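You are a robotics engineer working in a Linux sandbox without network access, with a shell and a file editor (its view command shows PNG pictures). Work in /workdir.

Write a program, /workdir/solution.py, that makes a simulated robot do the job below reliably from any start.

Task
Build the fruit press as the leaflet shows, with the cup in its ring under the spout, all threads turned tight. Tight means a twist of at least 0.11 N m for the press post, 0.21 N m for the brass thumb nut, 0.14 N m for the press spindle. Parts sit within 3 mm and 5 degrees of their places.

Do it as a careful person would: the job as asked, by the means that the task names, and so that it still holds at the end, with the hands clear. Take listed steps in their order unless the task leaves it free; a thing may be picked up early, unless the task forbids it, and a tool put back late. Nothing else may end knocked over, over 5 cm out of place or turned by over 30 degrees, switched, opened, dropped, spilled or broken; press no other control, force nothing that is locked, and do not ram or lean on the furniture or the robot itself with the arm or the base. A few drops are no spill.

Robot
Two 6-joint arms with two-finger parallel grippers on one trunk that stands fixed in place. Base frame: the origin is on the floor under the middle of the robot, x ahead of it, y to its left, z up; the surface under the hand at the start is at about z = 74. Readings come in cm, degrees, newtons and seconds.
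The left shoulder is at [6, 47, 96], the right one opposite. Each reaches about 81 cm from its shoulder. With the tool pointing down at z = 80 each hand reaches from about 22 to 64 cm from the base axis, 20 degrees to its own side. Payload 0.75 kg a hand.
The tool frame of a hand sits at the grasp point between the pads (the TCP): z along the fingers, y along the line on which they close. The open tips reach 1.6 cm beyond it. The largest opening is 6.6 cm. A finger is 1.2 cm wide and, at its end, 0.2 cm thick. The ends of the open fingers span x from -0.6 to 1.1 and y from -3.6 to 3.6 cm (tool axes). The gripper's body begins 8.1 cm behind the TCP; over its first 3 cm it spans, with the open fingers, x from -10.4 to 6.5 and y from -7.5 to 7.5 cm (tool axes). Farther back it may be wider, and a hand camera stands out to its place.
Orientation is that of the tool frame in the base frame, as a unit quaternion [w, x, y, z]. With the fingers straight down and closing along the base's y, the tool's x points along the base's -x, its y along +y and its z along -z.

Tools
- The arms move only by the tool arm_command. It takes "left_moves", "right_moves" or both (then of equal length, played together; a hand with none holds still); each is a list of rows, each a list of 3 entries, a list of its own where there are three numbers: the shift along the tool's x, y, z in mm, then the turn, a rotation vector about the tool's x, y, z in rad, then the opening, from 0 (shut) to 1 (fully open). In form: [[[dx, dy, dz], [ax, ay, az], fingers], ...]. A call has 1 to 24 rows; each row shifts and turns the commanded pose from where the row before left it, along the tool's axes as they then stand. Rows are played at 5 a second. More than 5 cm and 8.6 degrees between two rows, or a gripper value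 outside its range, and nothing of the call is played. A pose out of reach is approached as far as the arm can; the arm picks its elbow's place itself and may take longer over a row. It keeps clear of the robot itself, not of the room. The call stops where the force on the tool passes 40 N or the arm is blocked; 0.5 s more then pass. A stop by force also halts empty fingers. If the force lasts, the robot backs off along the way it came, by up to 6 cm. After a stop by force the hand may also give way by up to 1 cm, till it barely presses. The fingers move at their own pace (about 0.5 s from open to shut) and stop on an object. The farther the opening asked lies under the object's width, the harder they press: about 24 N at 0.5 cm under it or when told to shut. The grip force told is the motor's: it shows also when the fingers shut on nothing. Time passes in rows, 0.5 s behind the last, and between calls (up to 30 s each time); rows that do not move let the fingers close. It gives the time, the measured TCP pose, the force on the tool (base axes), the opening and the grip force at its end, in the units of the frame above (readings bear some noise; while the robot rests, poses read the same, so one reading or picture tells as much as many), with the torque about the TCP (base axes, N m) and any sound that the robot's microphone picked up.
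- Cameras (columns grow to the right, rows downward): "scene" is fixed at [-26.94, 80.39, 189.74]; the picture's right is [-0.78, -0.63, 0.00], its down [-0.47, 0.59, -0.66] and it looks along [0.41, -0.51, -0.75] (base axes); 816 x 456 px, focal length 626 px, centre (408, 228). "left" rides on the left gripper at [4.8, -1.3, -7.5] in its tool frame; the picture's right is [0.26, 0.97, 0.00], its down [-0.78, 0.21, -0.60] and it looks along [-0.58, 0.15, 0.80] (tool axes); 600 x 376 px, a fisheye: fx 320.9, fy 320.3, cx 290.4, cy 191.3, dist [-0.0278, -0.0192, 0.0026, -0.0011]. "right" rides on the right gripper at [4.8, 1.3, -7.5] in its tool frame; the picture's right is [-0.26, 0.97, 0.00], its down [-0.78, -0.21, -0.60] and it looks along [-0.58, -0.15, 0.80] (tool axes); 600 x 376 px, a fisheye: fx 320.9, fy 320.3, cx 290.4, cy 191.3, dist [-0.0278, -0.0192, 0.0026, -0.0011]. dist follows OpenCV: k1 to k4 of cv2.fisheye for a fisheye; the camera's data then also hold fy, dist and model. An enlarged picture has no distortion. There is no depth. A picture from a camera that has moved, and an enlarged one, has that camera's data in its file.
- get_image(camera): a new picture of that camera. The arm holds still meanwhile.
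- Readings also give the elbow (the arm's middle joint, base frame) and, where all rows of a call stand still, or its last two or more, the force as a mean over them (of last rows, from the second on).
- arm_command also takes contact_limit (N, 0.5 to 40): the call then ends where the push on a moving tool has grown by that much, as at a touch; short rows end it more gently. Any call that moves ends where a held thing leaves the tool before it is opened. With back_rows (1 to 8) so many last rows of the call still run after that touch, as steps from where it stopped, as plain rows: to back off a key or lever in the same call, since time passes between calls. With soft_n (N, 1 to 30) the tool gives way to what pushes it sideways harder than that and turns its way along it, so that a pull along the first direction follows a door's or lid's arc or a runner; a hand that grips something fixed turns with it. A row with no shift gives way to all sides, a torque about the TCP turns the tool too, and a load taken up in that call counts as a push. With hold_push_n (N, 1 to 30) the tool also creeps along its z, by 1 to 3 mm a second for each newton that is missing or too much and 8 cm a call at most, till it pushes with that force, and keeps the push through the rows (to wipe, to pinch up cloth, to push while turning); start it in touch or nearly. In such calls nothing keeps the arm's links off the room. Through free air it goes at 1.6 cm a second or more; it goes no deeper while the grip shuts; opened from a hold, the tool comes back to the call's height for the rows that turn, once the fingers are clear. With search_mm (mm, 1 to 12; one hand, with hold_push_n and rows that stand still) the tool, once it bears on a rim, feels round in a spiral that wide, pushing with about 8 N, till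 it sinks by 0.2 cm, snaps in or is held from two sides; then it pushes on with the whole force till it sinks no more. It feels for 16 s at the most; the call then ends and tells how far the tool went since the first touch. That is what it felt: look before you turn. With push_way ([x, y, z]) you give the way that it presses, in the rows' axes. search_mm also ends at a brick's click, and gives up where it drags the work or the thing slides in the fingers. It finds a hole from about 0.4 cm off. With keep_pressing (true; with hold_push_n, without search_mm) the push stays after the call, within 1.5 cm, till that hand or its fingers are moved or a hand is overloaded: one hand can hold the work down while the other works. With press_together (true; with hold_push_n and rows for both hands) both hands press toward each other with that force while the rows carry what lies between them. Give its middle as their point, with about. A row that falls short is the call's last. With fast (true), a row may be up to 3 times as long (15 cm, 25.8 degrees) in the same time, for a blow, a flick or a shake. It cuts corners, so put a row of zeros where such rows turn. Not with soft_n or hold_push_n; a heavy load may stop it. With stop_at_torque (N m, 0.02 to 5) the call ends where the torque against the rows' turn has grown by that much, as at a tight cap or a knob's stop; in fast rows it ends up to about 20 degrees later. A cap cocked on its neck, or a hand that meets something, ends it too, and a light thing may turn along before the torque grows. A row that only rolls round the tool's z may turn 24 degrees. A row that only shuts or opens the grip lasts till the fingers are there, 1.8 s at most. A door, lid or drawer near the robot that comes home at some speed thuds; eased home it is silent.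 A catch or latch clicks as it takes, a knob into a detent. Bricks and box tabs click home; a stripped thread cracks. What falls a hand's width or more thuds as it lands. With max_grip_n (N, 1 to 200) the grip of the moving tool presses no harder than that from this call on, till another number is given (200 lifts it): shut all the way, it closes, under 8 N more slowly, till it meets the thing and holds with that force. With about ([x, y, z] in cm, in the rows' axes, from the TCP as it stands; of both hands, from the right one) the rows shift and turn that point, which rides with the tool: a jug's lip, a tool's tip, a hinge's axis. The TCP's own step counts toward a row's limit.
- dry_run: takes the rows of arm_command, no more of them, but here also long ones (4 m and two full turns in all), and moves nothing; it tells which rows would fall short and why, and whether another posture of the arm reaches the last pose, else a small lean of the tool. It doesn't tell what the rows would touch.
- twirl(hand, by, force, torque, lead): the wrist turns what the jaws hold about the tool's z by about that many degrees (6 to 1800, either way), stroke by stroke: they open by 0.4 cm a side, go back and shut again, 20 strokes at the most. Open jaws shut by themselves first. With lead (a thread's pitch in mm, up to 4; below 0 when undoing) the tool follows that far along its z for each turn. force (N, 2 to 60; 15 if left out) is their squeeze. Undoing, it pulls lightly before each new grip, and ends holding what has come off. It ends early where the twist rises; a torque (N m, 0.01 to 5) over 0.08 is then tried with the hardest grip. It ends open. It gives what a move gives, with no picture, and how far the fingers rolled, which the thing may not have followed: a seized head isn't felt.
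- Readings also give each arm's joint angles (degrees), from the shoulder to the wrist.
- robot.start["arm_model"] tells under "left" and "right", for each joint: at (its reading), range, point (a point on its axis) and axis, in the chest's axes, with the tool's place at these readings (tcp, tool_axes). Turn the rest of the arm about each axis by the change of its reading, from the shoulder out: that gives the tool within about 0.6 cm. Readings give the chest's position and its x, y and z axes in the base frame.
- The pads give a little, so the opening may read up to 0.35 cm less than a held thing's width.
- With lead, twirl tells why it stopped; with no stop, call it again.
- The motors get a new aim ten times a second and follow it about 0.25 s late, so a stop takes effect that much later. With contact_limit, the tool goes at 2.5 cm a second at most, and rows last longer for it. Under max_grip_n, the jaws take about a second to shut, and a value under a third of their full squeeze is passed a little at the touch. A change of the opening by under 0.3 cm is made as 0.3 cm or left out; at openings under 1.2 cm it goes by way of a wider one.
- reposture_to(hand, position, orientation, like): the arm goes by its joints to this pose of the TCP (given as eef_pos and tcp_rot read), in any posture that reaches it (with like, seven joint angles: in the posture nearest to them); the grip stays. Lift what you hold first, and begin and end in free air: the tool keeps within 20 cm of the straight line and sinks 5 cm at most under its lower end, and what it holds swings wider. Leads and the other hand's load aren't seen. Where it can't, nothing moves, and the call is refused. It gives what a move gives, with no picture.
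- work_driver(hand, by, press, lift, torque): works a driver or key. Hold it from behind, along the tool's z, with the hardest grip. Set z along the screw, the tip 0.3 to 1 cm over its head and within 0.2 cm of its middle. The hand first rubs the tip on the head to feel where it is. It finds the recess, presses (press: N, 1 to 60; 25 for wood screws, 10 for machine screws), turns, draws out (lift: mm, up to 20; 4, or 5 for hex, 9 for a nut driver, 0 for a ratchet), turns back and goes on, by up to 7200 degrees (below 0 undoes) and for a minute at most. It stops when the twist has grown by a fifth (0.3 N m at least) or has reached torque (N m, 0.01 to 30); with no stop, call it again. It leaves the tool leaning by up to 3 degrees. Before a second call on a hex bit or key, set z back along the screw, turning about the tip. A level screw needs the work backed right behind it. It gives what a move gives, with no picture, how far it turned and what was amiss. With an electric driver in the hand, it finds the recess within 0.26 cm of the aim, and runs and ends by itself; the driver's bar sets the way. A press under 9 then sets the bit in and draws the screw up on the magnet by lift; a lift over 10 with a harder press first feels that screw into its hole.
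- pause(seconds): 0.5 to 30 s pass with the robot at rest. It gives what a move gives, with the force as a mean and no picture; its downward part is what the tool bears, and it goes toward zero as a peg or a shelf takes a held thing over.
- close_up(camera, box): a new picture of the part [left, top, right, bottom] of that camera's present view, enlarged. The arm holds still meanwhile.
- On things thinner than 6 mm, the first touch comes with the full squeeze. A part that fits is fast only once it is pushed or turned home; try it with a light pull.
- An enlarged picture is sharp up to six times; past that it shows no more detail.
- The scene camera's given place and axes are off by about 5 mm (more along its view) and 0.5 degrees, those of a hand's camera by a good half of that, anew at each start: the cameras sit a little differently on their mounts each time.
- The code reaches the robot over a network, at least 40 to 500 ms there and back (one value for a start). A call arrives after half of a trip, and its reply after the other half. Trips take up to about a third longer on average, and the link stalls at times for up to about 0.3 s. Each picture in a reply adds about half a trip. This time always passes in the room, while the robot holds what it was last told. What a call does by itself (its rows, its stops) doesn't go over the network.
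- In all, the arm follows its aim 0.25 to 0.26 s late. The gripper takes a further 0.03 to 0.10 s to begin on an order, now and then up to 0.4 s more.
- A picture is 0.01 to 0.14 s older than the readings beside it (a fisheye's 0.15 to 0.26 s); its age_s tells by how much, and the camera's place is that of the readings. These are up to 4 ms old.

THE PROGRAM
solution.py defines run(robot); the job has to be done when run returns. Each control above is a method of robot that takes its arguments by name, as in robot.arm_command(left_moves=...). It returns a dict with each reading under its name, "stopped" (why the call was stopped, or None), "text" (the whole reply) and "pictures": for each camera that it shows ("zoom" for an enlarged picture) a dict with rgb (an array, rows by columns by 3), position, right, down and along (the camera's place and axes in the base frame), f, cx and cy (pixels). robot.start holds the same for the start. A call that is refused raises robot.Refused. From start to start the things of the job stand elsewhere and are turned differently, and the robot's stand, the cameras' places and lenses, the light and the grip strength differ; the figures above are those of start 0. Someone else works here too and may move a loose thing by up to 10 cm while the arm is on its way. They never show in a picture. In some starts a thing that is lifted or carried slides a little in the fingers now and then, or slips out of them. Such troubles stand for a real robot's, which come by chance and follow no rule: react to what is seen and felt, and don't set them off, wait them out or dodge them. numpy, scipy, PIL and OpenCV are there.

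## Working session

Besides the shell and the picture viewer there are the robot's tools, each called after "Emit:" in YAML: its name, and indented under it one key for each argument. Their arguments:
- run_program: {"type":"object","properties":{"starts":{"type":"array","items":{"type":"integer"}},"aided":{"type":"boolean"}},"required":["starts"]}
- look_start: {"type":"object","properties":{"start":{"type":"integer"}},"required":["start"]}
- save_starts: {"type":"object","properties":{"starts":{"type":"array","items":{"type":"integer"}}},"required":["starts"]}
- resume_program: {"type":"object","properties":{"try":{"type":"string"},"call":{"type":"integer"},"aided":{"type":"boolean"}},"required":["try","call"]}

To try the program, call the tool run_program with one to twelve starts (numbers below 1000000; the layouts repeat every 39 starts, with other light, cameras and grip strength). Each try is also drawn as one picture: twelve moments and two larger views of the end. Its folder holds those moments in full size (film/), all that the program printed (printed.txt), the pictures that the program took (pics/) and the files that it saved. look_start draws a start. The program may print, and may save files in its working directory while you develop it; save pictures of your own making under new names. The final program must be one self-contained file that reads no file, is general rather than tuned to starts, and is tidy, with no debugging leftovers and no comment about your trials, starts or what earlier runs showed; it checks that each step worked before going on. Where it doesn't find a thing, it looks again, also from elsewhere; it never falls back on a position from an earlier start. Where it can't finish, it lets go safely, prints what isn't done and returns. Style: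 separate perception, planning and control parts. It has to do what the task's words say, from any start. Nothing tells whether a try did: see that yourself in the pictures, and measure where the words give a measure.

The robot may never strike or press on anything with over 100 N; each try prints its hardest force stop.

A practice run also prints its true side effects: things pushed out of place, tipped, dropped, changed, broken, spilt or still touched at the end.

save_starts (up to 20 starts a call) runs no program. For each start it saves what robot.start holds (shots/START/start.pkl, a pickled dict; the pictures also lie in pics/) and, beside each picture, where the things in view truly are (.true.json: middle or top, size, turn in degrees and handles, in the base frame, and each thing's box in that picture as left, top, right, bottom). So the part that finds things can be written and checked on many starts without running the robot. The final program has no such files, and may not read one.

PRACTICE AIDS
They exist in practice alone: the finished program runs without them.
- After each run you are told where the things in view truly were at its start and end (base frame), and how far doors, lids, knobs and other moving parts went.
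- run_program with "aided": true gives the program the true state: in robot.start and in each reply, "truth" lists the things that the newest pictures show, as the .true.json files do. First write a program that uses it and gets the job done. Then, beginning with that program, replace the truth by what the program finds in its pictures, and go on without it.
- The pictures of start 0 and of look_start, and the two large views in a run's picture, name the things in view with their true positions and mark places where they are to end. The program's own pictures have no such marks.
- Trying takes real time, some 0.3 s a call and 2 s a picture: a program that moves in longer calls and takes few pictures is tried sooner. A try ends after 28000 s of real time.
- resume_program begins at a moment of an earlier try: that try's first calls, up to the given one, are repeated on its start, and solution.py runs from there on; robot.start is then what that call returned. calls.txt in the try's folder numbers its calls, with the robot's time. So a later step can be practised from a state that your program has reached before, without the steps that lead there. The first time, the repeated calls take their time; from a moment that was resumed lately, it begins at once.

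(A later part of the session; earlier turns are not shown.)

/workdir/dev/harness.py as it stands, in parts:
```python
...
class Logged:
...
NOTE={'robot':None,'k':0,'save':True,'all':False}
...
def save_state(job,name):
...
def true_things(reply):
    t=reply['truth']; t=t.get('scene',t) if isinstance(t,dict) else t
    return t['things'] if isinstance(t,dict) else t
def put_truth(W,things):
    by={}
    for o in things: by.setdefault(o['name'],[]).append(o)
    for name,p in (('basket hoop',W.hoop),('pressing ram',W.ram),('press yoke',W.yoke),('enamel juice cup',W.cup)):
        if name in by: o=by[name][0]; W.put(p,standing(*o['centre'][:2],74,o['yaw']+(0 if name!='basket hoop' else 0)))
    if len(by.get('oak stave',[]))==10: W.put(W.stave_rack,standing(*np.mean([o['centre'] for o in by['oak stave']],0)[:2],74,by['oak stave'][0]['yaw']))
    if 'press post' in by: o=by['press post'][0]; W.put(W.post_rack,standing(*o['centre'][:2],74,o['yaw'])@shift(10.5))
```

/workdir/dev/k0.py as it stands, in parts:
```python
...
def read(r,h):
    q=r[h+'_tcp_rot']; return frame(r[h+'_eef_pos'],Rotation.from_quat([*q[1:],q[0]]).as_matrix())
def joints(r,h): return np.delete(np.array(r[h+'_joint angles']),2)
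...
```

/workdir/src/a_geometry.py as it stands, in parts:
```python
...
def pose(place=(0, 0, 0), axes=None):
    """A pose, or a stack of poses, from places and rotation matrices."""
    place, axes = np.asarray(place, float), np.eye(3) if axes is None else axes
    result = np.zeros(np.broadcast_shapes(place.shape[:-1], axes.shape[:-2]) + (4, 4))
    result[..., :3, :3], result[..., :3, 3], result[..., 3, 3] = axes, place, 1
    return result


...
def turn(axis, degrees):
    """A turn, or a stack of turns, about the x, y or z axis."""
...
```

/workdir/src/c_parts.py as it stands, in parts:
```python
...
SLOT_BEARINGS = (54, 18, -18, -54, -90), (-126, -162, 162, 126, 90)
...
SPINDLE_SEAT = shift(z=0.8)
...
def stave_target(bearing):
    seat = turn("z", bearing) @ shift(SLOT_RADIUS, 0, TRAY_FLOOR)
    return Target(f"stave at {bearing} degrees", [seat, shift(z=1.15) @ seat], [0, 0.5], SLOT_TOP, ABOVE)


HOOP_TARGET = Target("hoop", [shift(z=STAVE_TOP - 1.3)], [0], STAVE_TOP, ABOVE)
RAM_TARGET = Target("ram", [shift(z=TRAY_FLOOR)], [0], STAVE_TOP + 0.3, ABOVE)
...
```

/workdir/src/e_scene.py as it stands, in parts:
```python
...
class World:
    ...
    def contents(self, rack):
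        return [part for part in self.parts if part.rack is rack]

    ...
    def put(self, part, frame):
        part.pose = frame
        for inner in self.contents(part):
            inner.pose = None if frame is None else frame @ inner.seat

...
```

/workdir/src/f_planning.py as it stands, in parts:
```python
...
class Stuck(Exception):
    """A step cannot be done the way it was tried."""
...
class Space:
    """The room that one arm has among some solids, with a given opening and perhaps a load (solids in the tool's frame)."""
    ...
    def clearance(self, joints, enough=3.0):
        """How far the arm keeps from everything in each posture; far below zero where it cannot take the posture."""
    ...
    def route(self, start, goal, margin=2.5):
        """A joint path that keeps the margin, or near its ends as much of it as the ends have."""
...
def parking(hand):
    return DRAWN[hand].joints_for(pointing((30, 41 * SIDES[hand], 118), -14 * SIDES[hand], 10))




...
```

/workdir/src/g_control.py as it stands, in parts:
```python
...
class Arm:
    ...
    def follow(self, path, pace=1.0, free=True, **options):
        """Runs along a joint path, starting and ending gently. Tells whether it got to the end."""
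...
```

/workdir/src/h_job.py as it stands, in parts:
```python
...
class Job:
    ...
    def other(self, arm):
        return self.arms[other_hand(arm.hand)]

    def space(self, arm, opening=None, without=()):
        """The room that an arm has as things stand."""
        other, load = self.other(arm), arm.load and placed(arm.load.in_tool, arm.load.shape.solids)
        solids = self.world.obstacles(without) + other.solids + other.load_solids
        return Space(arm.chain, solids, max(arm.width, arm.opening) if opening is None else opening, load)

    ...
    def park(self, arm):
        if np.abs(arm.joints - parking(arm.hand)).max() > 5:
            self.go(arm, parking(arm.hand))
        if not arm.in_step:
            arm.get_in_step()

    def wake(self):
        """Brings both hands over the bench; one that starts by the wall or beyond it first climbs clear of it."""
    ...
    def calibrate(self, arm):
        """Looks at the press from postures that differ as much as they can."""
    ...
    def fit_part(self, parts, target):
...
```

```bash
cd /workdir; cat src/f_planning.py src/g_control.py
```

```text
# ======================================================================================================================
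# Planning: free paths, viewpoints and grasps
# ======================================================================================================================

TAKING_GAP, RELEASE_GAP, LIFT, HANDOVER_COST = 0.55, 0.3, 2.8, 3.0


class Stuck(Exception):
    """A step cannot be done the way it was tried."""


def balls_in(solids):
    """Balls that roughly fill some solids."""
    balls = []
    for middle, half, bore in solids:
        if bore > 0 or (bore == 0 and half[0] > 1.5 * half[2]):
            radius = max(0.45, min(half[2], (half[0] - bore) / 2))
            rim = half[0] - min(radius, (half[0] - bore) / 2)
            spots = [(*at, z) for at in polygon(rim, 14) * np.cos(np.pi / 14) for z in {*both(max(0, half[2] - radius))}]
        else:
            radius = half.min()
            spots = itertools.product(*(np.linspace(*both(h - radius), math.ceil(min(12, h / radius - 0.1))) for h in half))
        balls += [(*moved(middle, spot), radius) for spot in spots]
    return np.array(balls).reshape(-1, 4)


class Space:
    """The room that one arm has among some solids, with a given opening and perhaps a load (solids in the tool's frame)."""

    def __init__(self, chain, solids, opening=FULL_OPENING, load=()):
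        self.chain, self.solids = chain, Solids(solids)
        self.groups = [finger_balls(opening), body_balls(chain.hand) + [0, 0, 0, 0.2]] + ([balls_in(load)] if load else [])

    def clearance(self, joints, enough=3.0):
        """How far the arm keeps from everything in each posture; far below zero where it cannot take the posture."""
        result = np.full(len(joints), -9.0)
        able = joint_room(joints) > -3
        if able.any():
            elbow, wrist, tool = self.chain.frames(joints[able])
            links = np.concatenate([moved(frame, np.outer(np.linspace(*ends, 6), UP))
                                    for frame, ends in ((elbow, (-20, 0)), (wrist, (-25, -3)))], 1)
            sets = [(moved(tool, balls[:, :3]), balls[:, 3]) for balls in self.groups] + [(links, 3.5)]
            result[able] = np.min([self.solids.clearance(*balls, enough) for balls in sets], 0)
        return result

    def route(self, start, goal, margin=2.5):
        """A joint path that keeps the margin, or near its ends as much of it as the ends have."""
        ends = np.array([start, goal])
        places, rooms = self.chain.tool(ends)[:, :3, 3], self.clearance(ends, margin)

        def free(path):
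            away = norm(self.chain.tool(path)[:, None, :3, 3] - places, axis=2)
            needed = np.minimum((rooms - 0.15 * np.abs(rooms) - 0.1 + 0.15 * away).min(1), margin - 0.1)
            return self.clearance(path, margin) >= needed

        def leg(first, second):
            return np.linspace(first, second, 2 + int(np.abs((second - first) * [1, 1, 1, 0.4, 0.4, 0.25]).max() / 1.2))

        if free(leg(start, goal)).all():
            return leg(start, goal)
        random = np.random.default_rng(0)
        lifted = [self.chain.joints_for(shift(z=rise) @ tool @ shift(z=-back))
                  for tool in self.chain.tool(ends) for rise, back in ((4, 0), (9, 0), (0, 5), (7, 5), (15, 8))]
        blends = [start + (goal - start) * share for share in (0, 0.3, 0.7, 1)]
        raised = [q + [0, -back, -up, 0, 0, 0] for q in blends for back, up in ((12, -5), (25, -8), (40, -15), (15, 15))]
        loose = start + (goal - start) * random.random((40, 1)) + random.normal([0, -25, 5, 0, 0, 0], 18, (40, 6))
        nodes = np.vstack([lifted, raised, loose])
        nodes = nodes[joint_room(nodes) > 0]
        nodes = np.vstack([ends, nodes[free(nodes)]])
        lengths = norm((nodes[:, None] - nodes) * [1, 1, 0.8, 0.3, 0.4, 0.3], axis=2) + 6
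        checked = {}
        while len(checked) < 250:
            order = shortest_way(lengths)
            if not order:
                break
            for pair in zip(order, order[1:]):
                if pair not in checked:
                    checked[pair] = free(leg(*nodes[list(pair)])).all()
                if not checked[pair]:
                    lengths[pair] = lengths[pair[::-1]] = np.inf
                    break
            else:
                return np.vstack([leg(nodes[i], nodes[j]) for i, j in zip(order, order[1:])])
        raise Stuck(f"no free way for the {self.chain.hand} arm")


def shortest_way(lengths):
    """The nodes on the shortest way from node 0 to node 1."""
    costs, before = lengths[0].copy(), np.zeros(len(lengths), int)
    for _ in range(5):
        through = costs[:, None] + lengths
        before = np.where(through.min(0) < costs, through.argmin(0), before)
        costs = np.minimum(costs, through.min(0))
    order = [1] if np.isfinite(costs[1]) else []
    while order and order[0] != 0:
        order.insert(0, int(before[order[0]]))
    return order


def viewpoints(space, target, distances, margin=3.0):
    """Postures in which the hand's camera has a point in clear view beyond the fingers, and their distances."""
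    swing, tilt, roll, distance = grid(np.arange(-75, 76, 25), np.arange(0, 61, 12), np.arange(-150, 151, 30), distances)
    tools = pointing((0, 0, 0), space.chain.bearing_to(target) + swing, tilt, roll)
    sight = np.array([-0.1, 0.05 * space.chain.side, 1.0])
    tools[:, :3, 3] = target - np.einsum("nij,nj->ni", tools[:, :3, :3], space.chain.mount[:3, 3] + np.outer(distance, sight))
    joints = space.chain.joints_for(tools)
    able = np.flatnonzero(joint_room(joints) > 3)
    able = able[space.clearance(joints[able], margin) >= margin]
    return joints[able], distance[able]


def side_view(space, present, points, hiders, other_eye):
    """A posture from which a hand's camera sees some points well, and from another side than another eye does."""
    target, hiders = points.mean(0), Solids(hiders)
    postures = np.vstack([present, viewpoints(space, target, (24, 32), 5.0)[0]])
    cameras = space.chain.camera(postures)
    sights, other = cameras[:, :3, 3] - target, (other_eye - target) / norm(other_eye - target)
    merits = 40 * norm(np.cross(sights, other), axis=1).clip(None, 0.85 * norm(sights, axis=1)) / norm(sights, axis=1)
    merits -= 0.7 * norm(sights, axis=1) + 0.08 * np.abs(postures - present).max(1)
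    ahead = moved(inv(cameras[0]), target)
    in_view = ahead[2] > 15 and abs(ahead[0]) < 0.55 * ahead[2] and -0.95 < ahead[1] / ahead[2] < -0.1
    merits[0] += 8 if in_view and space.clearance(present[None], 4.0)[0] >= 4 else -np.inf
    best = np.argsort(-merits)[:120]
    merits = merits[best] - [50 * hiders.hide(camera[:3, 3], points).mean() for camera in cameras[best]]
    note("side view", merit=merits.max(), stay=best[merits.argmax()] == 0, sight=sights[best[merits.argmax()]])
    return postures[best[merits.argmax()]] if np.isfinite(merits.max()) else None


def way_up(chain, joints, height):
    """A joint path that takes the fingers straight up, swinging them out only as far as the arm's reach asks."""
    tool, path = chain.tool(joints), [joints]
    bearing, tilt = chain.bearing_to(tool[:3, 3]), 0
    for z in np.arange(tool[2, 3] + 1, height + 1):
        for tilt in np.arange(tilt, 90, 1.0):
            swung = turn("z", bearing) @ turn("y", -tilt) @ turn("z", -bearing) @ tool
            posture = chain.joints_for(pose((*tool[:2, 3], z), swung[:3, :3]))
            if posture[2] > 35 and posture[4] < 118:
                path.append(posture)
                break


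def parking(hand):
    return DRAWN[hand].joints_for(pointing((30, 41 * SIDES[hand], 118), -14 * SIDES[hand], 10))




def posture_cost(joints):
    """Grows as a joint nears an end of its range, and is endless where there is no room left to correct."""
    room = joint_room(joints)
    return np.where(room < 3, np.inf, ((13 - room).clip(0) / 6) ** 2)


def opening_for(width, gap):
    return min(FULL_OPENING, width + 2 * gap)


def grip_costs(chain, solids, grips, frames, away, gap):
    """The cost of each grip on a part in each of some poses: the open hand comes and goes along its fingers, the
    part along a shift that leads away."""
    tools = frames @ np.array([grip.tool for grip in grips])[:, None]
    widths, costs = (np.array([grip[k] for grip in grips])[:, None] for k in (1, 2))
    postures = [chain.joints_for(tools @ shift(z=-back)) for back in (0, 2, 5)]
    ends = [postures[0], postures[2], chain.joints_for(pose(away) @ tools)]
    costs = costs + np.max([posture_cost(joints) for joints in ends], 0) + 1.2 * (1 + tools[..., 2, 2])
    costs[np.ptp(ends, axis=0).max(-1) > 60] = np.inf
    for width in np.unique(widths):
        space, clear = Space(chain, solids, opening_for(width, gap)), np.full(costs.shape, 0.6)
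        for joints in postures:
            chosen = np.isfinite(costs) & (widths == width) & (clear > 0.05)
            clear[chosen] = np.minimum(clear[chosen], space.clearance(joints[chosen], 0.6))
        costs += np.where(clear > 0.05, ((0.6 - clear) / 0.4) ** 2, np.inf)
    return costs


def other_hand(hand):
    return "left" if hand == "right" else "right"


def putting_costs(chain, solids, shape, grips, target):
    """The cost of each grip for each seat of a target and each way round that the part fits there."""
    return np.stack([cost + grip_costs(chain, solids, grips, seat @ shape.symmetries,
                                       target.hover + UP * max(0, target.mouth - seat[2, 3]), RELEASE_GAP)
                     for seat, cost in zip(target.seats, target.costs)], 1)


def in_world(target, press):
    return target._replace(seats=[press @ seat for seat in target.seats], mouth=target.mouth + press[2, 3])


def meeting(giver, taker, held, shape, costs, solids):
    """Where one hand, holding a part, can give it to the other, whose grips have some costs.

    Gives the cost of that, the giver's joints and the taker's grip, or None."""
    offers = []
    in_the_way = Solids(placed(held.tool, hand_solids(held.width, 2 * RELEASE_GAP))
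                        + placed(held.tool @ shift(z=-3), hand_solids(held.width + 2 * RELEASE_GAP)))
    for k in np.argsort(costs)[:min(60, np.isfinite(costs).sum())]:
        grip = shape.grips[k]
        balls, tools = np.vstack([finger_balls(opening_for(grip.width, TAKING_GAP)), body_balls(taker.hand)]), shape.symmetries @ grip.tool
        room = np.min([in_the_way.clearance(moved(tools @ shift(z=-back), balls[:, :3]), balls[:, 3], 1.5) for back in (0, 3)], 0)
        offers += [Grip(tool, grip.width, costs[k] + 1.5 - free) for tool, free in zip(tools, room) if free > 0.3]
    offers = sorted(offers, key=lambda grip: grip.cost)[:150]
    x, y, z, swing, tilt, roll = grid((29, 37), (-9, 0, 9), (106,), (-45, -20, 0, 20, 45), (5, 20, 35, 50, 65), (-75, -45, -20, 0, 20, 45, 75))
    tools = pointing(np.c_[x, y, z], swing - 60 * giver.side, tilt, roll)
    postures = giver.joints_for(tools)
    ease = posture_cost(postures) + posture_cost(giver.joints_for(tools @ shift(z=-5)))
    postures, frames, ease = postures[ease < 2], tools[ease < 2] @ inv(held.tool), ease[ease < 2]
    if not offers:
        return None
    takes = frames @ np.array([grip.tool for grip in offers])[:, None]
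    totals = np.array([grip.cost for grip in offers])[:, None] + ease + 3 * (1 - np.abs(frames[:, 2, 2]))
    totals += np.maximum(posture_cost(taker.joints_for(takes)), posture_cost(taker.joints_for(takes @ shift(z=-5))))
    for offer, place in zip(*np.unravel_index(np.argsort(totals, axis=None)[:min(40, np.isfinite(totals).sum())], totals.shape)):
        giving = Space(giver, solids, held.width, placed(inv(held.tool), shape.solids))
        taking = Space(taker, solids + giver.solids(postures[place], held.width)[:2])
        if min(giving.clearance(postures[place][None]), taking.clearance(taker.joints_for(takes[offer, place])[None])) > 2:
            return totals[offer, place], postures[place], offers[offer]
    return None


Pick = namedtuple("Pick", "cost hand part grip")


def plan_pick(world, parts, target):
    """The hand, the part out of some alike and the grip with which a target is best served."""
    shape, target, picks, takes, puts = parts[0].shape, in_world(target, world.press), [], {}, {}
    variants = np.concatenate([shape.symmetries @ lean for lean in [np.eye(4), *shape.leans]])
    frames = np.concatenate([part.pose @ variants for part in parts])
    chains = world.calibration.chains
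    for hand, chain in chains.items():
        takes[hand] = grip_costs(chain, world.obstacles(parts if len(parts) == 1 else ()), shape.grips, frames, LIFT * UP, TAKING_GAP)
        takes[hand] += np.tile(np.arange(len(variants)) >= len(shape.symmetries), len(parts))
        puts[hand] = putting_costs(chain, world.obstacles(parts), shape, shape.grips, target).min((1, 2))

    def pick(hand, k, cost):
        part, variant = divmod(takes[hand][k].argmin(), len(variants))
        return Pick(cost + takes[hand][k].min(), hand, parts[part], (variants[variant], shape.grips[k]))

    for hand in SIDES:
        k = (takes[hand].min(1) + puts[hand]).argmin()
        picks.append(pick(hand, k, puts[hand][k]))
    for hand in SIDES:
        ease = takes[hand].min(1)
        for k in np.argsort(ease + np.random.default_rng(0).random(len(ease)))[:8]:
            if ease[k] + HANDOVER_COST + puts[other_hand(hand)].min() < min(pick.cost for pick in picks):
                met = meeting(chains[hand], chains[other_hand(hand)], shape.grips[k], shape, puts[other_hand(hand)], world.obstacles(parts))
                picks += [pick(hand, k, HANDOVER_COST + met[0])] if met else []
    best = min(picks, key=lambda pick: pick.cost)
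    if not np.isfinite(best.cost):
        raise Stuck(f"no grip brings the {parts[0].name} to its place")
    return best

# ======================================================================================================================
# Control
# ======================================================================================================================

def tool_reading(reply, hand):
    w, *axis = reply[hand + "_tcp_rot"]
    return from_twist([*reply[hand + "_eef_pos"], *(np.array(axis) / norm(axis) * 2 * math.atan2(norm(axis), w))])


def joint_reading(reply, hand):
    """The joint readings, sharpened with the finer reading of the tool's pose."""
    joints = np.delete(reply[hand + "_joint angles"], 2).astype(float)
    weights = np.array([1 / 0.01] * 3 + [1 / 0.002] * 3)
    rates = DRAWN[hand].jacobian(joints) * weights[:, None]
    error = to_twist(inv(DRAWN[hand].tool(joints)) @ tool_reading(reply, hand)) * weights
    return joints + np.linalg.solve(rates.T @ rates + np.eye(6) / 0.1 ** 2, rates.T @ error)


def usual_trail(hand, joints):
    """By how much the joints trail their commands when falling (first row) and rising, through weight and friction."""
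    out = norm((DRAWN[hand].frames(joints)[1] - DRAWN[hand].stand)[:2, 3])
    return [0, -0.022 * out, -0.52, 0, -0.17, 0] + np.outer([-1, 1], [0.14, 0.2 + 0.012 * out, 0.42, 0.2, 0.23, 0.18])


class Arm:
    """Moves one arm along joint paths.

    Friction makes each joint trail its command, so the command leads it by what it has trailed in that direction."""

    JUMP = np.array([0.13, 0.2, 0.25, 0.45, 0.33, 0.4])

    def __init__(self, robot, chain):
        self.robot, self.chain, self.hand = robot, chain, chain.hand
        self.extra_trail, self.rising = np.zeros((2, 6)), np.zeros(6, int)
        self.opening, self.load, self.in_step = FULL_OPENING, None, False
        self._take(robot.start)
        self.sent = tool_reading(robot.start, hand)

    def _take(self, reply):
        self.joints = joint_reading(reply, self.hand)
        self.width, self.stopped = reply[self.hand + "_gripper_width"], reply.get("stopped")
        self.force, self.torque = (np.array(reply[self.hand + key]) for key in ("_wrist_force", "_ft_torque"))

    @property
    def tool(self):
        return self.chain.tool(self.joints)

    @property
    def solids(self):
        return self.chain.solids(self.joints, self.width)

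    @property
    def load_pose(self):
        return self.tool @ self.load.in_tool

    @property
    def load_solids(self):
        return placed(self.load_pose, self.load.shape.solids) if self.load else []

    def _trail(self, joints):
        return usual_trail(self.hand, joints) + self.extra_trail

    def get_in_step(self):
        """Rows are steps from the robot's commanded pose, which is only known after it was given in full."""
        command = self.joints + self._trail(self.joints).mean(0)
        tool = DRAWN[self.hand].tool(command)
        self._take(self.robot.reposture_to(hand=self.hand, position=tool[:3, 3].tolist(), orientation=quaternion_of(tool),
                                           like=np.insert(command, 2, 0).tolist()))
        self.sent, self.in_step = tool, True

    def _play(self, commands, openings=None, **options):
        """Sends commanded joint angles as rows."""
        tools = DRAWN[self.hand].tool(commands)
        openings = np.full(len(tools), self.opening) if openings is None else openings
        steps = to_twist(inv(np.concatenate([self.sent[None], tools[:-1]])) @ tools)
        rows = [[(10 * step[:3]).tolist(), step[3:].tolist(), float(np.clip(opening / FULL_OPENING, 0, 1))]
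                for step, opening in zip(steps, openings)]
        reply = self.robot.arm_command(**{self.hand + "_moves": rows}, **options)
        self._take(reply)
        self.sent = tool_reading(reply, self.hand) if self.stopped else tools[-1]
        self.in_step = self.in_step and not self.stopped

    @property
    def _command(self):
        command = DRAWN[self.hand].joints_for(self.sent)
        return self.joints if np.isnan(command).any() else self.joints + wrapped(command - self.joints)

    def _commands(self, postures):
        """The commands that bring the joints to each posture in turn."""
        commands, reached = [self._command], self.joints.copy()
        for goal in postures:
            going = np.abs(goal - reached) > 0.15 * self.JUMP
            self.rising[going], reached[going] = (goal > reached)[going], goal[going]
            commands.append(np.where(going, reached + self._trail(reached)[self.rising, range(6)], commands[-1]))
        return np.array(commands[1:])

    def _learn(self, before):
        """Takes note of how far the joints trail after a move through free air."""
        surprise = self._command - self.joints - self._trail(self.joints)[self.rising, range(6)]
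        slid = (2 * self.rising - 1) * (self.joints - before) > 0.8 * self.JUMP
        self.extra_trail[self.rising, range(6)] += 0.3 * surprise.clip(-1, 1) * slid

    def follow(self, path, pace=1.0, free=True, **options):
        """Runs along a joint path, starting and ending gently. Tells whether it got to the end."""
        far, turned = gap_between(*(self.chain.tool(part) for part in (path[:-1], path[1:])))
        run = np.r_[0, np.cumsum(np.max([far / 3.2, turned / 6.2, np.abs(np.diff(path, axis=0)).max(1) / 9], 0))] / pace
        legs = max(1, math.ceil(run[-1] / 19))
        ramp = np.ones(1)
        while ramp.sum() < run[-1] / legs:
            ramp = np.minimum(1, 0.3 * np.minimum(np.arange(len(ramp) + 1), np.arange(len(ramp), -1, -1)) + 0.3)
        for leg in range(legs):
            marks = (leg + np.cumsum(ramp) / ramp.sum()) * run[-1] / legs
            before = self.joints
            self._play(self._commands(np.stack([np.interp(marks, run, angles) for angles in path.T], 1)), **options)
            if self.stopped:
                return False
            if free and self.in_step:
                self._learn(before)
        return True

    def trace(self, tools, pace=0.4, free=True, **options):
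        """Takes the tool through a series of poses."""
        path = np.vstack([self.joints, self.chain.joints_for(tools)])
        if not joint_room(path[1:]).min() > -4:
            raise Stuck(f"out of the {self.hand} arm's reach")
        return self.follow(path, pace, free, **options)

    def line(self, goal, pace=0.4, free=True, **options):
        far, turned = gap_between(self.tool, goal)
        return self.trace(between(self.tool, goal, np.linspace(0, 1, 2 + int(far + turned / 3))[1:]), pace, free, **options)

    def approach(self, goal, back, points, within, tries=6):
        """Slides the tool to a goal from a shift back, till points that ride with it land within some distance
        of their places, seen along the way. Tells how far off they are.

        A sticking joint cannot creep, so each correction takes a new run-up."""
        way, aim = back / norm(back), goal
        for attempt in range(tries):
            shares = [1, 1, 0.65, 0.3, 0] if attempt else [1, 0.65, 0.3, 0]
            self._play(self._commands(self.chain.joints_for(pose(np.outer(shares, back)) @ aim)))
            landed = pose(-way * (way @ (self.tool - goal)[:3, 3])) @ self.tool
            off = norm(np.cross(moved(landed, points) - moved(goal, points), way), axis=1).max()
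            note("approach", attempt, off=off, miss=(moved(self.tool, points) - moved(goal, points)).mean(0), force=self.force)
            if off < within or self.stopped:
                break
            aim = aim @ from_twist(0.55 * to_twist(inv(landed) @ goal))
        self.bias = inv(goal) @ aim
        return off

    def relax(self):
        """Takes the push off whatever the tool leans on, leaving the joints where they are."""
        self._play((self.joints + self._trail(self.joints).mean(0))[None])

    def open_to(self, opening, **options):
        self.opening = opening
        self._play(self._command[None], **options)
```

```bash
cd /workdir; cat src/h_job.py dev/harness.py dev/e10.py dev/e12.py dev/lib.py dev/sh.py dev/use.sh
```

```text
# ======================================================================================================================
# The job
# ======================================================================================================================

class Job:
    def __init__(self, robot):
        start = robot.start
        self.robot = robot
        self.calibration = Calibration({hand: inv(tool_reading(start, hand)) @ Picture(start["pictures"][hand]).stated for hand in SIDES})
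        self.arms = {hand: Arm(robot, chain) for hand, chain in self.calibration.chains.items()}
        self.world = World(self.calibration)
        self.eyes = Eyes(robot, self.world, self.arms)

    def other(self, arm):
        return self.arms[other_hand(arm.hand)]

    def space(self, arm, opening=None, without=()):
        """The room that an arm has as things stand."""
        other, load = self.other(arm), arm.load and placed(arm.load.in_tool, arm.load.shape.solids)
        solids = self.world.obstacles(without) + other.solids + other.load_solids
        return Space(arm.chain, solids, max(arm.width, arm.opening) if opening is None else opening, load)

    def go(self, arm, joints, margin=2.5):
        """Takes an arm to a posture on a free way."""
        other = self.other(arm)
        if np.abs(joints - arm.joints).max() < 0.01:
            return
        if not other.load and Space(arm.chain, other.solids).clearance(joints[None])[0] < 3:
            self.park(other)
        if not arm.follow(self.space(arm).route(arm.joints, joints, margin), 0.8 if arm.load else 1.0):
            raise Stuck(f"the {arm.hand} arm was stopped on its way")

    def park(self, arm):
        if np.abs(arm.joints - parking(arm.hand)).max() > 5:
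            self.go(arm, parking(arm.hand))
        if not arm.in_step:
            arm.get_in_step()

    def wake(self):
        """Brings both hands over the bench; one that starts by the wall or beyond it first climbs clear of it."""
        self.eyes.overview(self.robot.start)
        for arm in self.arms.values():
            aside = arm.tool[1, 3] - self.world.press[1, 3]
            if aside > 45:
                if aside < 72 and arm.tool[2, 3] < WALL_TOP - 2:
                    arm.follow(np.linspace(arm.joints, arm.joints + [20, 0, 0, 0, 0, 0], 9), 0.5)
                arm.follow(way_up(arm.chain, arm.joints, WALL_TOP + 9), 0.5)
                arm.follow(np.linspace(arm.joints, np.where([1, 0, 0, 0, 0, 1], parking(arm.hand), arm.joints), 30))
            arm.follow(np.linspace(arm.joints, parking(arm.hand), 30))
            arm.get_in_step()

    def calibrate(self, arm):
        """Looks at the press from postures that differ as much as they can."""
        hand, calibration = arm.hand, self.calibration
        tried = [arm.joints]
        while len(tried) < 15:
            count = sum(sighting.hand == hand for sighting in calibration.sightings)
            if count >= 7:
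                return
            margin = 5.0 if count < 2 else 3.0
            postures, far = viewpoints(self.space(arm), moved(calibration.press, (-2, 0, 5)), (26, 32, 40), margin)
            novelty = norm((postures[:, None] - tried) * [2, 1.5, 1, 0.7, 1, 0.5], axis=2).min(1)
            downward = -arm.chain.tool(postures)[:, 2, 2]
            merit = np.minimum(novelty, 40 + 30 * count) - far - 0.12 * np.abs(postures - arm.joints).max(1)
            tried.append(postures[(merit + 100 * downward / (1 + count)).argmax()])
            self.go(arm, tried[-1], margin)
            self.eyes.sight_press(hand)
        raise Stuck(f"the {hand} camera does not find the press")

    def look_at(self, arm, target, distances, avoid=()):
        """Moves a camera to look down at a point, if it can from a place that differs from those to avoid."""
        postures, far = viewpoints(self.space(arm), target, distances)
        if len(postures):
            tools = arm.chain.tool(postures)
            merit = -150 * tools[:, 2, 2] - far - 0.15 * np.abs(postures - arm.joints).max(1)
            for place in avoid:
                merit -= 6 * (15 - norm((tools @ arm.chain.mount)[:, :3, 3] - place, axis=1)).clip(0)
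            self.go(arm, postures[merit.argmax()])
        return len(postures) > 0

    def survey(self):
        """Calibrates both arms and finds all parts."""
        pictures = []
        for arm in self.arms.values():
            self.calibrate(arm)
            for x, y in ((-12, 10), (14, 12), (14, 38), (-8, 46), (-6, 28)):
                if self.look_at(arm, moved(self.world.press, (x, y * SIDES[arm.hand], 2)), (40, 46)):
                    pictures.append(self.eyes.scan(arm.hand))
            self.park(arm)
        for part in self.world.loose:
            self.eyes.search(part, pictures)
        self.world.surveyed = True
        self.pictures = pictures

    def close_on(self, arm, part, frame, grip):
        """From a little way back, shuts the fingers on a part that has some pose."""
        goal = frame @ grip.tool
        arm.line(goal @ shift(z=-1.8), 0.5)
        arm.approach(goal, -1.2 * goal[:3, 2], [(PAD_MIDDLE, 0, 1.0)], 0.18, 3)
        if arm.stopped:
            raise Stuck(f"the fingers were stopped short of the {part.name}")
        error = to_twist(inv(goal) @ arm.tool)
        arm.open_to(0)
        note("closed", part.name, width=arm.width, wanted=grip.width, error=error * [1, 1, 1, 57, 57, 57], grip=self.robot.last[arm.hand + "_gripper_force"])
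        if not -0.45 < arm.width - grip.width < 0.25:
            raise Stuck(f"the fingers missed the {part.name}")
        arm.load, part.grip_width = part, grip.width
        part.in_tool = inv(grip.tool @ from_twist(error * [1, 0, 1, 0, 1, 0]))
        part.pose = part.rack = None

    def pick_up(self, parts, target):
        _, hand, part, (variant, grip) = plan = plan_pick(self.world, parts, target)
        note("pick", part.name, hand, cost=plan.cost, width=grip.width, at=moved(grip.tool, (PAD_MIDDLE, 0, 1)), tilt=180 - lean_of(part.pose @ variant @ grip.tool))
        arm, planned = self.arms[hand], part.pose
        arm.opening = opening_for(grip.width, TAKING_GAP)
        self.go(arm, arm.chain.joints_for(planned @ variant @ grip.tool @ shift(z=-5)))
        if not self.eyes.locate(hand, part):
            raise Stuck(f"the {part.name} is no longer where it was")
        self.close_on(arm, part, part.pose @ variant, grip)
        arm.line(pose(LIFT * UP) @ arm.tool, 0.3)
        return arm

    def hand_over(self, giver, target):
        """Passes a load to the other hand."""
        taker, part, world = self.other(giver), giver.load, self.world
        costs = putting_costs(taker.chain, world.obstacles(), part.shape, part.shape.grips, in_world(target, world.press)).min((1, 2))
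        met = meeting(giver.chain, taker.chain, Grip(inv(part.in_tool), part.grip_width, 0), part.shape, costs, world.obstacles())
        if not met:
            raise Stuck(f"the {part.name} cannot be handed over")
        _, posture, grip = met
        note("hand over", part.name, cost=met[0], at=moved(grip.tool, (PAD_MIDDLE, 0, 1)))
        self.go(giver, posture)
        self.eyes.measure_load(giver, [self.eyes.photograph(giver.hand, moved(giver.load_pose, part.shape.corners))])
        taker.opening = opening_for(grip.width, TAKING_GAP)
        self.go(taker, taker.chain.joints_for(giver.load_pose @ grip.tool @ shift(z=-5)))
        part.pose = giver.load_pose
        if not self.eyes.locate(taker.hand, part):
            raise Stuck(f"the {part.name} is not seen in the {giver.hand} hand")
        self.close_on(taker, part, part.pose, grip)
        self.let_go(giver, part)
        self.park(giver)
        return taker

    def let_go(self, arm, part):
        arm.open_to(opening_for(part.grip_width, RELEASE_GAP))
        arm.load = None
        arm.line(arm.tool @ shift(z=-2), 0.25)
        arm.line(arm.tool @ shift(z=-3), 0.5)

    def choose_seat(self, arm, target):
        """The seat at which a hand can best let go of its load, turning the load's frame to suit; or None."""
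        part, world = arm.load, self.world
        costs = putting_costs(arm.chain, world.obstacles(), part.shape, [Grip(inv(part.in_tool), part.grip_width, 0)], in_world(target, world.press))[0]
        seat, way = np.unravel_index(costs.argmin(), costs.shape)
        note("seat", target.name, cost=costs.min(), seat=seat)
        if costs.min() > 7:
            return None
        part.in_tool = part.in_tool @ inv(part.shape.symmetries[way])
        return target.seats[seat]

    def attend(self, arm, joints, frame, shape):
        """Before a hand goes to a posture, brings the other one's camera to watch a part that will then have a pose."""
        other, world = self.other(arm), self.world
        coming = arm.chain.solids(joints, arm.width)
        points = moved(frame, shape.corners + (shape.middle - shape.corners) * [0, 0, 0.1])
        space = Space(other.chain, world.obstacles() + arm.solids + arm.load_solids + coming + placed(frame, shape.solids))
        eye = arm.chain.camera(joints)[:3, 3]
        posture = side_view(space, other.joints, np.vstack([points, *[points[points[:, 2] < points[:, 2].mean()]] * 2]), world.part_solids() + coming, eye)
        if posture is not None:
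            self.go(other, posture)

    def look_at_seat(self, hands, shape, *frames):
        points = np.vstack([moved(frame, shape.corners) for frame in frames])
        return [self.eyes.at_press(hand, points) for hand in hands]

    def aim(self, arm, target, seat):
        """Brings a load to hover by its seat and measures from two sides how it hangs there."""
        part, press = arm.load, self.world.press
        hover = press @ pose(target.hover + UP * max(0, target.mouth - seat[2, 3])) @ seat
        posture = arm.chain.joints_for(hover @ inv(part.in_tool))
        self.attend(arm, posture, hover, part.shape)
        self.go(arm, posture)
        if not self.eyes.measure_load(arm, self.look_at_seat(SIDES, part.shape, arm.load_pose, press @ seat)):
            raise Stuck(f"the {part.name} is not seen in the hand")

    def put_in(self, arm, target, seat):
        part, press = arm.load, self.world.press
        self.aim(arm, target, seat)

        def tool_at(height):
            return press @ shift(z=height - seat[2, 3]) @ seat @ inv(part.in_tool)

        def height():
            return (inv(press) @ arm.load_pose)[2, 3]

        foot = moved(part.in_tool, part.shape.corners[part.shape.corners[:, 2] < 0.5])
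        arm.approach(tool_at(target.mouth - 0.05), 0.8 * UP, foot, 0.13)
        arm.line(tool_at(target.mouth - 0.75) @ arm.bias, 0.2, free=False)
        note("entered", at=to_twist(inv(press @ seat) @ arm.load_pose) * [1, 1, 1, 57, 57, 57], force=arm.force)
        if height() < target.mouth - 0.3:
            arm.line(tool_at(seat[2, 3] - 0.2) @ arm.bias, 0.25, free=False)
            note("down", at=to_twist(inv(press @ seat) @ arm.load_pose) * [1, 1, 1, 57, 57, 57], force=arm.force)
        if height() > seat[2, 3] + 0.35:
            arm.line(tool_at(target.mouth + 1), 0.25, free=False)
            return False
        arm.relax()
        self.world.build_in(part, target.seats[0])
        self.let_go(arm, part)
        seen = self.eyes.measure(part, self.look_at_seat([other_hand(arm.hand)], part.shape, part.pose), part.pose, spread([0.05, 0.05, 0.3], [2, 2, 2]))
        note("placed", at=None if seen is None else to_twist(inv(part.pose) @ seen) * [1, 1, 1, 57, 57, 57])
        return True

    def fit_part(self, parts, target):
        arm = self.pick_up(parts, target)
        seat = self.choose_seat(arm, target)
        if seat is None:
            arm = self.hand_over(arm, target)
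            seat = self.choose_seat(arm, target)
        for attempt in range(4):
            if self.put_in(arm, target, seat):
                return
        raise Stuck("does not go in")

"""dev: logging proxy. exec'd after the src modules."""
import pickle,time,os,glob,json
class Logged:
    def __init__(s,robot,base=0):
        s.__dict__.update(_r=robot,calls=[],start=robot.start,Refused=robot.Refused,base=base,t=robot.start.get('t',0),last=robot.start)
    def __getattr__(s,name):
        if name.startswith('_'): raise AttributeError(name)
        f=getattr(s._r,name)
        def call(**kw):
            r=f(**kw); e={k:v for k,v in r.items() if k!='pictures'}
            e['pictures']={c:{**p,'rgb':cv2.imencode('.png',p['rgb'],[cv2.IMWRITE_PNG_COMPRESSION,1])[1]} for c,p in (r.get('pictures') or {}).items()}
            s.calls.append(name); s.t=r.get('t',s.t); s.last=r
            with open('calls.pkl','ab') as o: pickle.dump((name,kw,e),o)
            if r.get('stopped'): print('   STOP',s.n,r['stopped'])
            if r.get('sound'): print('   SOUND',s.n,r['sound'])
            return r
        return call
    @property
    def n(s): return s.base+len(s.calls)
def read_calls(folder):
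    out=[]
    with open(folder+'/calls.pkl','rb') as f:
        while True:
            try: out.append(pickle.load(f))
            except EOFError: return out
def unpack(e): return {**e,'pictures':{c:{**p,'rgb':cv2.imdecode(p['rgb'],1)} for c,p in e['pictures'].items()}}
NOTE={'robot':None,'k':0,'save':True,'all':False}
def note(*words,show=None,quiet=False,**values):
    r=NOTE['robot']; f=lambda v:('%.2f'%v if isinstance(v,float) else str(v.round(2) if isinstance(v,np.ndarray) else v))
    line=f"[{r.n if r else ''}] "+' '.join(map(str,words))+' '+' '.join(k+'='+f(v) for k,v in values.items())
    if show is not None and NOTE['save']:
        NOTE['k']+=1; os.makedirs('show',exist_ok=True); pic=show[0]; im=pic.rgb.copy()
        for shape,frame in zip(show[1::2],show[2::2]):
            P=shape.outline(moved(inv(frame),pic.camera[:3,3]))[0]; P=P[pic.shows(frame,P,shape.solids)]
            for u in pic.pixels(moved(inv(pic.camera)@frame,P)): cv2.circle(im,tuple(np.round(u*16).astype(int).tolist()),14,(0,255,255),-1,cv2.LINE_AA,4)
        cv2.drawContours(im,cv2.findContours(pic.covered,cv2.RETR_EXTERNAL,cv2.CHAIN_APPROX_SIMPLE)[0],-1,(255,0,255),1)
        cv2.imwrite('show/%04d_%s.jpg'%(r.n if r else NOTE['k'],'_'.join(map(str,words)).replace(' ','')),im[...,::-1],[cv2.IMWRITE_JPEG_QUALITY,88])
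    if NOTE['save']:
        with open('notes.txt','a') as o: o.write(line+'\n')
    if NOTE['all']: print(line)
def save_state(job,name):
    r=job.robot
    class P(pickle.Pickler):
        def persistent_id(s,o):
            if o is r: return 'robot'
            if isinstance(o,Zoom): return 'zoom'
            for k,v in globals().items():
                if isinstance(v,Shape) and v is o: return k
        def reducer_override(s,o):
            if type(o).__name__ in ('Job','Arm','World','Eyes','Part','Calibration','Chain'): return (dict,(),None,None,iter({**o.__dict__,'__cls':type(o).__name__}.items()))
            if isinstance(o,Picture): return (type(None),())
            if isinstance(o,tuple) and hasattr(o,'_fields'): return (dict,([('__nt',type(o).__name__),('v',list(o))],))
            return NotImplemented
    os.makedirs('state',exist_ok=True)
    with open(f'state/{r.n}_{name}.pkl','wb') as f: P(f).dump(job)
def load_state(path,robot):
    class U(pickle.Unpickler):
        def persistent_load(s,k): return robot if k=='robot' else Zoom(pickle.load(open('/workdir/shots/0/start.pkl','rb'))['pictures']['left']) if k=='zoom' else globals()[k]
    memo={}
    def fix(o):
        if id(o) in memo: return memo[id(o)]
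        if isinstance(o,dict) and '__cls' in o:
            n=memo[id(o)]=object.__new__(globals()[o['__cls']]); n.__dict__.update({k:fix(v) for k,v in o.items() if k!='__cls'}); return n
        if isinstance(o,dict) and '__nt' in o: return globals()[o['__nt']](*map(fix,o['v']))
        if isinstance(o,dict): n=memo[id(o)]={}; n.update({k:fix(v) for k,v in o.items()}); return n
        if isinstance(o,list): n=memo[id(o)]=[]; n.extend(map(fix,o)); return n
        return o
    root=U(open(path,'rb')).load(); return fix(root)
def true_things(reply):
    t=reply['truth']; t=t.get('scene',t) if isinstance(t,dict) else t
    return t['things'] if isinstance(t,dict) else t
def put_truth(W,things):
    by={}
    for o in things: by.setdefault(o['name'],[]).append(o)
    for name,p in (('basket hoop',W.hoop),('pressing ram',W.ram),('press yoke',W.yoke),('enamel juice cup',W.cup)):
        if name in by: o=by[name][0]; W.put(p,standing(*o['centre'][:2],74,o['yaw']+(0 if name!='basket hoop' else 0)))
    if len(by.get('oak stave',[]))==10: W.put(W.stave_rack,standing(*np.mean([o['centre'] for o in by['oak stave']],0)[:2],74,by['oak stave'][0]['yaw']))
    if 'press post' in by: o=by['press post'][0]; W.put(W.post_rack,standing(*o['centre'][:2],74,o['yaw'])@shift(10.5))
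def run(robot):
    robot=NOTE['robot']=Logged(robot); job=Job(robot); job.wake(); W=job.world
    for a in job.arms.values(): job.calibrate(a); job.park(a)
    put_truth(W,true_things(robot.start)); W.put(W.spindle,W.post_rack.pose@SPINDLE_SEAT@turn('z',90)); W.surveyed=True; save_state(job,'survey')
    for b in sum(SLOT_BEARINGS,())[:4]:
        job.fit_part(W.contents(W.stave_rack),stave_target(b)); save_state(job,f'stave{b}')
def run(robot):
    robot=NOTE['robot']=Logged(robot,44); job=load_state('/workdir/runs/016_start23/state/44_survey.pkl',robot); W=job.world
    for b in sum(SLOT_BEARINGS,()):
        job.fit_part(W.contents(W.stave_rack),stave_target(b)); save_state(job,f'stave{b}')
"""dev: loads the src modules into one namespace, plus drawing helpers"""
import glob,sys,pickle,json,time
sys.path.insert(0,'/workdir/tools')
for _f in sorted(glob.glob('/workdir/src/*.py')): exec(compile(open(_f).read(),_f,'exec'))
from mont import mont
np.set_printoptions(suppress=True,linewidth=200,precision=2)
def load(s): return pickle.load(open(f'/workdir/shots/{s}/start.pkl','rb'))
def truth(s,cam='scene'): return json.load(open(glob.glob(f'/workdir/shots/{s}/pics/*{cam}.true.json')[0]))
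def draw(pic,items,s=1.0,colour=(0,255,255),crop=None):
    im=cv2.resize(pic.rgb,None,fx=s,fy=s,interpolation=cv2.INTER_CUBIC); allu=[]
    for shape,frame in items:
        P=shape.outline(moved(inv(frame),pic.camera[:3,3]))[0]; P=P[pic.shows(frame,P,shape.solids)]
        for u in (pic.pixels(moved(inv(pic.camera)@frame,P))+0.5)*s-0.5:
            cv2.circle(im,tuple(np.round(u*16).astype(int)),12,colour,-1,cv2.LINE_AA,4); allu.append(u)
    cs,_=cv2.findContours(cv2.resize(pic.covered,None,fx=s,fy=s),cv2.RETR_EXTERNAL,cv2.CHAIN_APPROX_SIMPLE); cv2.drawContours(im,cs,-1,(255,0,255),1)
    if crop and allu:
        c=np.mean([np.min(allu,0),np.max(allu,0)],0); im=cv2.getRectSubPix(im,(crop,crop),tuple(map(float,np.round(c)+.5*(1-crop%2))))
    return im
exec(open('/workdir/dev/harness.py').read())
def run_pictures(folder,cal,upto=10**9):
    out=[]
    for i,(n,kw,e) in enumerate(read_calls(folder)[:upto]):
        if 'left_joint angles' in e: last=e
        if n=='close_up' and kw['camera'] in SIDES:
            h=kw['camera']; p=Picture(unpack(e)['pictures']['zoom']); p.hand,p.joints,p.n,p.reply=h,joint_reading(last,h),i+1,last
            p.camera=cal.chains[h].camera(p.joints); p.robot_solids=[]; p.anchored=None; p.loads=[]
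            for sign in (1,-1): p.cover(moved(inv(cal.chains[h].mount), finger_corners(last[h+'_gripper_width'], sign, (1.7, -4.4, -5.6))), 0.012 * p.focal)
            out.append(p)
    return out

def calibrated(name):
    mounts,press,S=pickle.load(open('/workdir/dev/sight2.pkl','rb'))[name]; cal=Calibration(mounts); cal.expect(press[:2,3],2)
    for s in S: cal.add(*s[:4])
    return cal
import sys,glob,cv2
sys.path.insert(0,'/workdir/tools')
from mont import mont
run=sorted(glob.glob(f'/workdir/runs/{int(sys.argv[1].split(":")[0]):03d}_start'+(sys.argv[1].split(':')[1] if ':' in sys.argv[1] else '*')))[0]
n=int(sys.argv[2]); s=float(sys.argv[3]); fs=[]
for p in sys.argv[4:]:
    a,_,b=p.partition('_'); fs+=sorted(glob.glob(f'{run}/show/{int(a):04d}_{b}*' if a.isdigit() else f'{run}/show/*{p}*'))
mont([cv2.imread(f)[...,::-1] for f in fs],'/tmp/m.png',n,s,[f.split('/')[-1][:-4] for f in fs]); print(len(fs))
#!/bin/bash
# dev solution.py = src + harness + given experiment files
cd /workdir; cat src/*.py dev/harness.py "$@" > solution.py; echo "np.set_printoptions(suppress=True,linewidth=200,precision=2)" >> solution.py; python -c "import ast;ast.parse(open('/workdir/solution.py').read())"
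```

```bash
cd /workdir; python - <<'E'
import re
p='src/h_job.py'; s=open(p).read()
old='''        if not other.load and Space(arm.chain, other.solids).clearance(joints[None])[0] < 3:
            self.park(other)
        if not arm.follow(self.space(arm).route(arm.joints, joints, margin), 0.8 if arm.load else 1.0):
'''
new='''        if not other.load and Space(arm.chain, other.solids).clearance(joints[None])[0] < 3:
            self.park(other)
        path = self.space(arm).route(arm.joints, joints, margin)
        if path is None and np.abs(joints - parking(arm.hand)).max() > 5:
            self.park(other)
            path = self.space(arm).route(arm.joints, joints, margin)
        if path is None:
            raise Stuck(f"no free way for the {arm.hand} arm")
        if not arm.follow(path, 0.8 if arm.load else 1.0):
'''
assert old in s; s=s.replace(old,new); open(p,'w').write(s)
p='src/f_planning.py'; s=open(p).read()
s=s.replace('''        raise Stuck(f"no free way for the {self.chain.hand} arm")
''','''        return None
''').replace('''as much of it as the ends have."""''','''as much of it as the ends have; or None."""''')
open(p,'w').write(s)
E
cat > dev/e10.py <<'E'
def run(robot):
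    robot=NOTE['robot']=Logged(robot); job=Job(robot); job.wake(); W=job.world
    for a in job.arms.values(): job.calibrate(a); job.park(a)
    put_truth(W,true_things(robot.start)); W.put(W.spindle,W.post_rack.pose@SPINDLE_SEAT@turn('z',90)); W.surveyed=True; save_state(job,'survey')
    try:
        for b in sum(SLOT_BEARINGS,()):
            job.fit_part(W.contents(W.stave_rack),stave_target(b)); save_state(job,f'stave{b}')
        job.fit_part([W.hoop],HOOP_TARGET); save_state(job,'hoop')
        job.fit_part([W.ram],RAM_TARGET); save_state(job,'ram')
    except Stuck as e:
        print('STUCK',e); save_state(job,'stuck')
E
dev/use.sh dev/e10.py
```

```text
(no output)
```

Emit:
run_program:
  starts: [23,26]
  aided: true

```text
start 23: the program crashed; ended at 0 s after 0 calls; force stops 0; side effects: none; picture: runs/019_start23/film.png
truly, at the start (base frame, cm): oak stave middle [53.6, 41.9, 79.7], turned -99.0 degrees; oak stave middle [53.0, 37.8, 79.7], turned -99.0 degrees; oak stave middle [52.3, 33.6, 79.7], turned -99.0 degrees; oak stave middle [51.6, 29.5, 79.7], turned -99.0 degrees; oak stave middle [50.9, 25.3, 79.7], turned -99.0 degrees; oak stave middle [59.2, 41.0, 79.7], turned -99.0 degrees; oak stave middle [58.5, 36.9, 79.7], turned -99.0 degrees; oak stave middle [57.8, 32.7, 79.7], turned -99.0 degrees; oak stave middle [57.1, 28.6, 79.7], turned -99.0 degrees; oak stave middle [56.5, 24.4, 79.7], turned -99.0 degrees; basket hoop middle [56.4, -28.4, 74.8], turned -36.0 degrees; pressing ram middle [37.7, 30.0, 79.6], turned -80.0 degrees; press yoke middle [30.6, -24.9, 75.0], turned -89.0 degrees; enamel juice cup middle [36.4, 42.1, 75.7], turned -166.0 degrees; press post middle [38.3, -14.4, 83.7], turned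 -88.0 degrees; brass thumb nut middle [38.5, -19.3, 77.5], turned -88.0 degrees
truly, at the end (base frame, cm): oak stave middle [53.6, 41.9, 79.7], turned -99.0 degrees; oak stave middle [53.0, 37.8, 79.7], turned -99.0 degrees; oak stave middle [52.3, 33.6, 79.7], turned -99.0 degrees; oak stave middle [51.6, 29.5, 79.7], turned -99.0 degrees; oak stave middle [50.9, 25.3, 79.7], turned -99.0 degrees; oak stave middle [59.2, 41.0, 79.7], turned -99.0 degrees; oak stave middle [58.5, 36.9, 79.7], turned -99.0 degrees; oak stave middle [57.8, 32.7, 79.7], turned -99.0 degrees; oak stave middle [57.1, 28.6, 79.7], turned -99.0 degrees; oak stave middle [56.5, 24.4, 79.7], turned -99.0 degrees; basket hoop middle [56.4, -28.4, 74.8], turned -36.0 degrees; pressing ram middle [37.7, 30.0, 79.6], turned -80.0 degrees; press yoke middle [30.6, -24.9, 75.0], turned -89.0 degrees; enamel juice cup middle [36.4, 42.1, 75.7], turned -166.0 degrees; press post middle [38.3, -14.4, 83.7], turned -88.0 degrees; brass thumb nut middle [38.5, -19.3, 77.5], turned -88.0 degrees
Traceback (most recent call last):
  File "solution.py", line 1917, in run
    robot=NOTE['robot']=Logged(robot); job=Job(robot); job.wake(); W=job.world
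                                           ~~~^^^^^^^
  File "solution.py", line 1618, in __init__
    self.arms = {hand: Arm(robot, chain) for hand, chain in self.calibration.chains.items()}
                       ~~~^^^^^^^^^^^^^^
  File "solution.py", line 1487, in __init__
    self.sent = tool_reading(robot.start, hand)
                                          ^^^^
NameError: name 'hand' is not defined. Did you mean: 'self.hand'?

start 26: the program crashed; ended at 0 s after 0 calls; force stops 0; side effects: none; picture: runs/019_start26/film.png
truly, at the start (base frame, cm): oak stave middle [57.2, 49.4, 79.7], turned -91.0 degrees; oak stave middle [57.1, 45.2, 79.7], turned -91.0 degrees; oak stave middle [57.0, 41.0, 79.7], turned -91.0 degrees; oak stave middle [57.0, 36.8, 79.7], turned -91.0 degrees; oak stave middle [56.9, 32.6, 79.7], turned -91.0 degrees; oak stave middle [62.8, 49.2, 79.7], turned -91.0 degrees; oak stave middle [62.7, 45.0, 79.7], turned -91.0 degrees; oak stave middle [62.6, 40.9, 79.7], turned -91.0 degrees; oak stave middle [62.6, 36.7, 79.7], turned -91.0 degrees; oak stave middle [62.5, 32.5, 79.7], turned -91.0 degrees; basket hoop middle [62.0, -22.7, 74.8], turned -176.0 degrees; pressing ram middle [39.2, 32.9, 79.6], turned 87.0 degrees; press yoke middle [36.9, -18.1, 75.0], turned -88.0 degrees; enamel juice cup middle [36.9, 51.4, 75.7], turned 149.0 degrees; press post middle [45.2, -10.2, 83.7], turned -90.0 degrees; brass thumb nut middle [45.2, -15.1, 77.5], turned -90.0 degrees
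truly, at the end (base frame, cm): oak stave middle [57.2, 49.4, 79.7], turned -91.0 degrees; oak stave middle [57.1, 45.2, 79.7], turned -91.0 degrees; oak stave middle [57.0, 41.0, 79.7], turned -91.0 degrees; oak stave middle [57.0, 36.8, 79.7], turned -91.0 degrees; oak stave middle [56.9, 32.6, 79.7], turned -91.0 degrees; oak stave middle [62.8, 49.2, 79.7], turned -91.0 degrees; oak stave middle [62.7, 45.0, 79.7], turned -91.0 degrees; oak stave middle [62.6, 40.9, 79.7], turned -91.0 degrees; oak stave middle [62.6, 36.7, 79.7], turned -91.0 degrees; oak stave middle [62.5, 32.5, 79.7], turned -91.0 degrees; basket hoop middle [62.0, -22.7, 74.8], turned -176.0 degrees; pressing ram middle [39.2, 32.9, 79.6], turned 87.0 degrees; press yoke middle [36.9, -18.1, 75.0], turned -88.0 degrees; enamel juice cup middle [36.9, 51.4, 75.7], turned 149.0 degrees; press post middle [45.2, -10.2, 83.7], turned -90.0 degrees; brass thumb nut middle [45.2, -15.1, 77.5], turned -90.0 degrees
Traceback (most recent call last):
  File "solution.py", line 1917, in run
    robot=NOTE['robot']=Logged(robot); job=Job(robot); job.wake(); W=job.world
                                           ~~~^^^^^^^
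  File "solution.py", line 1618, in __init__
    self.arms = {hand: Arm(robot, chain) for hand, chain in self.calibration.chains.items()}
                       ~~~^^^^^^^^^^^^^^
  File "solution.py", line 1487, in __init__
    self.sent = tool_reading(robot.start, hand)
                                          ^^^^
NameError: name 'hand' is not defined. Did you mean: 'self.hand'?
```

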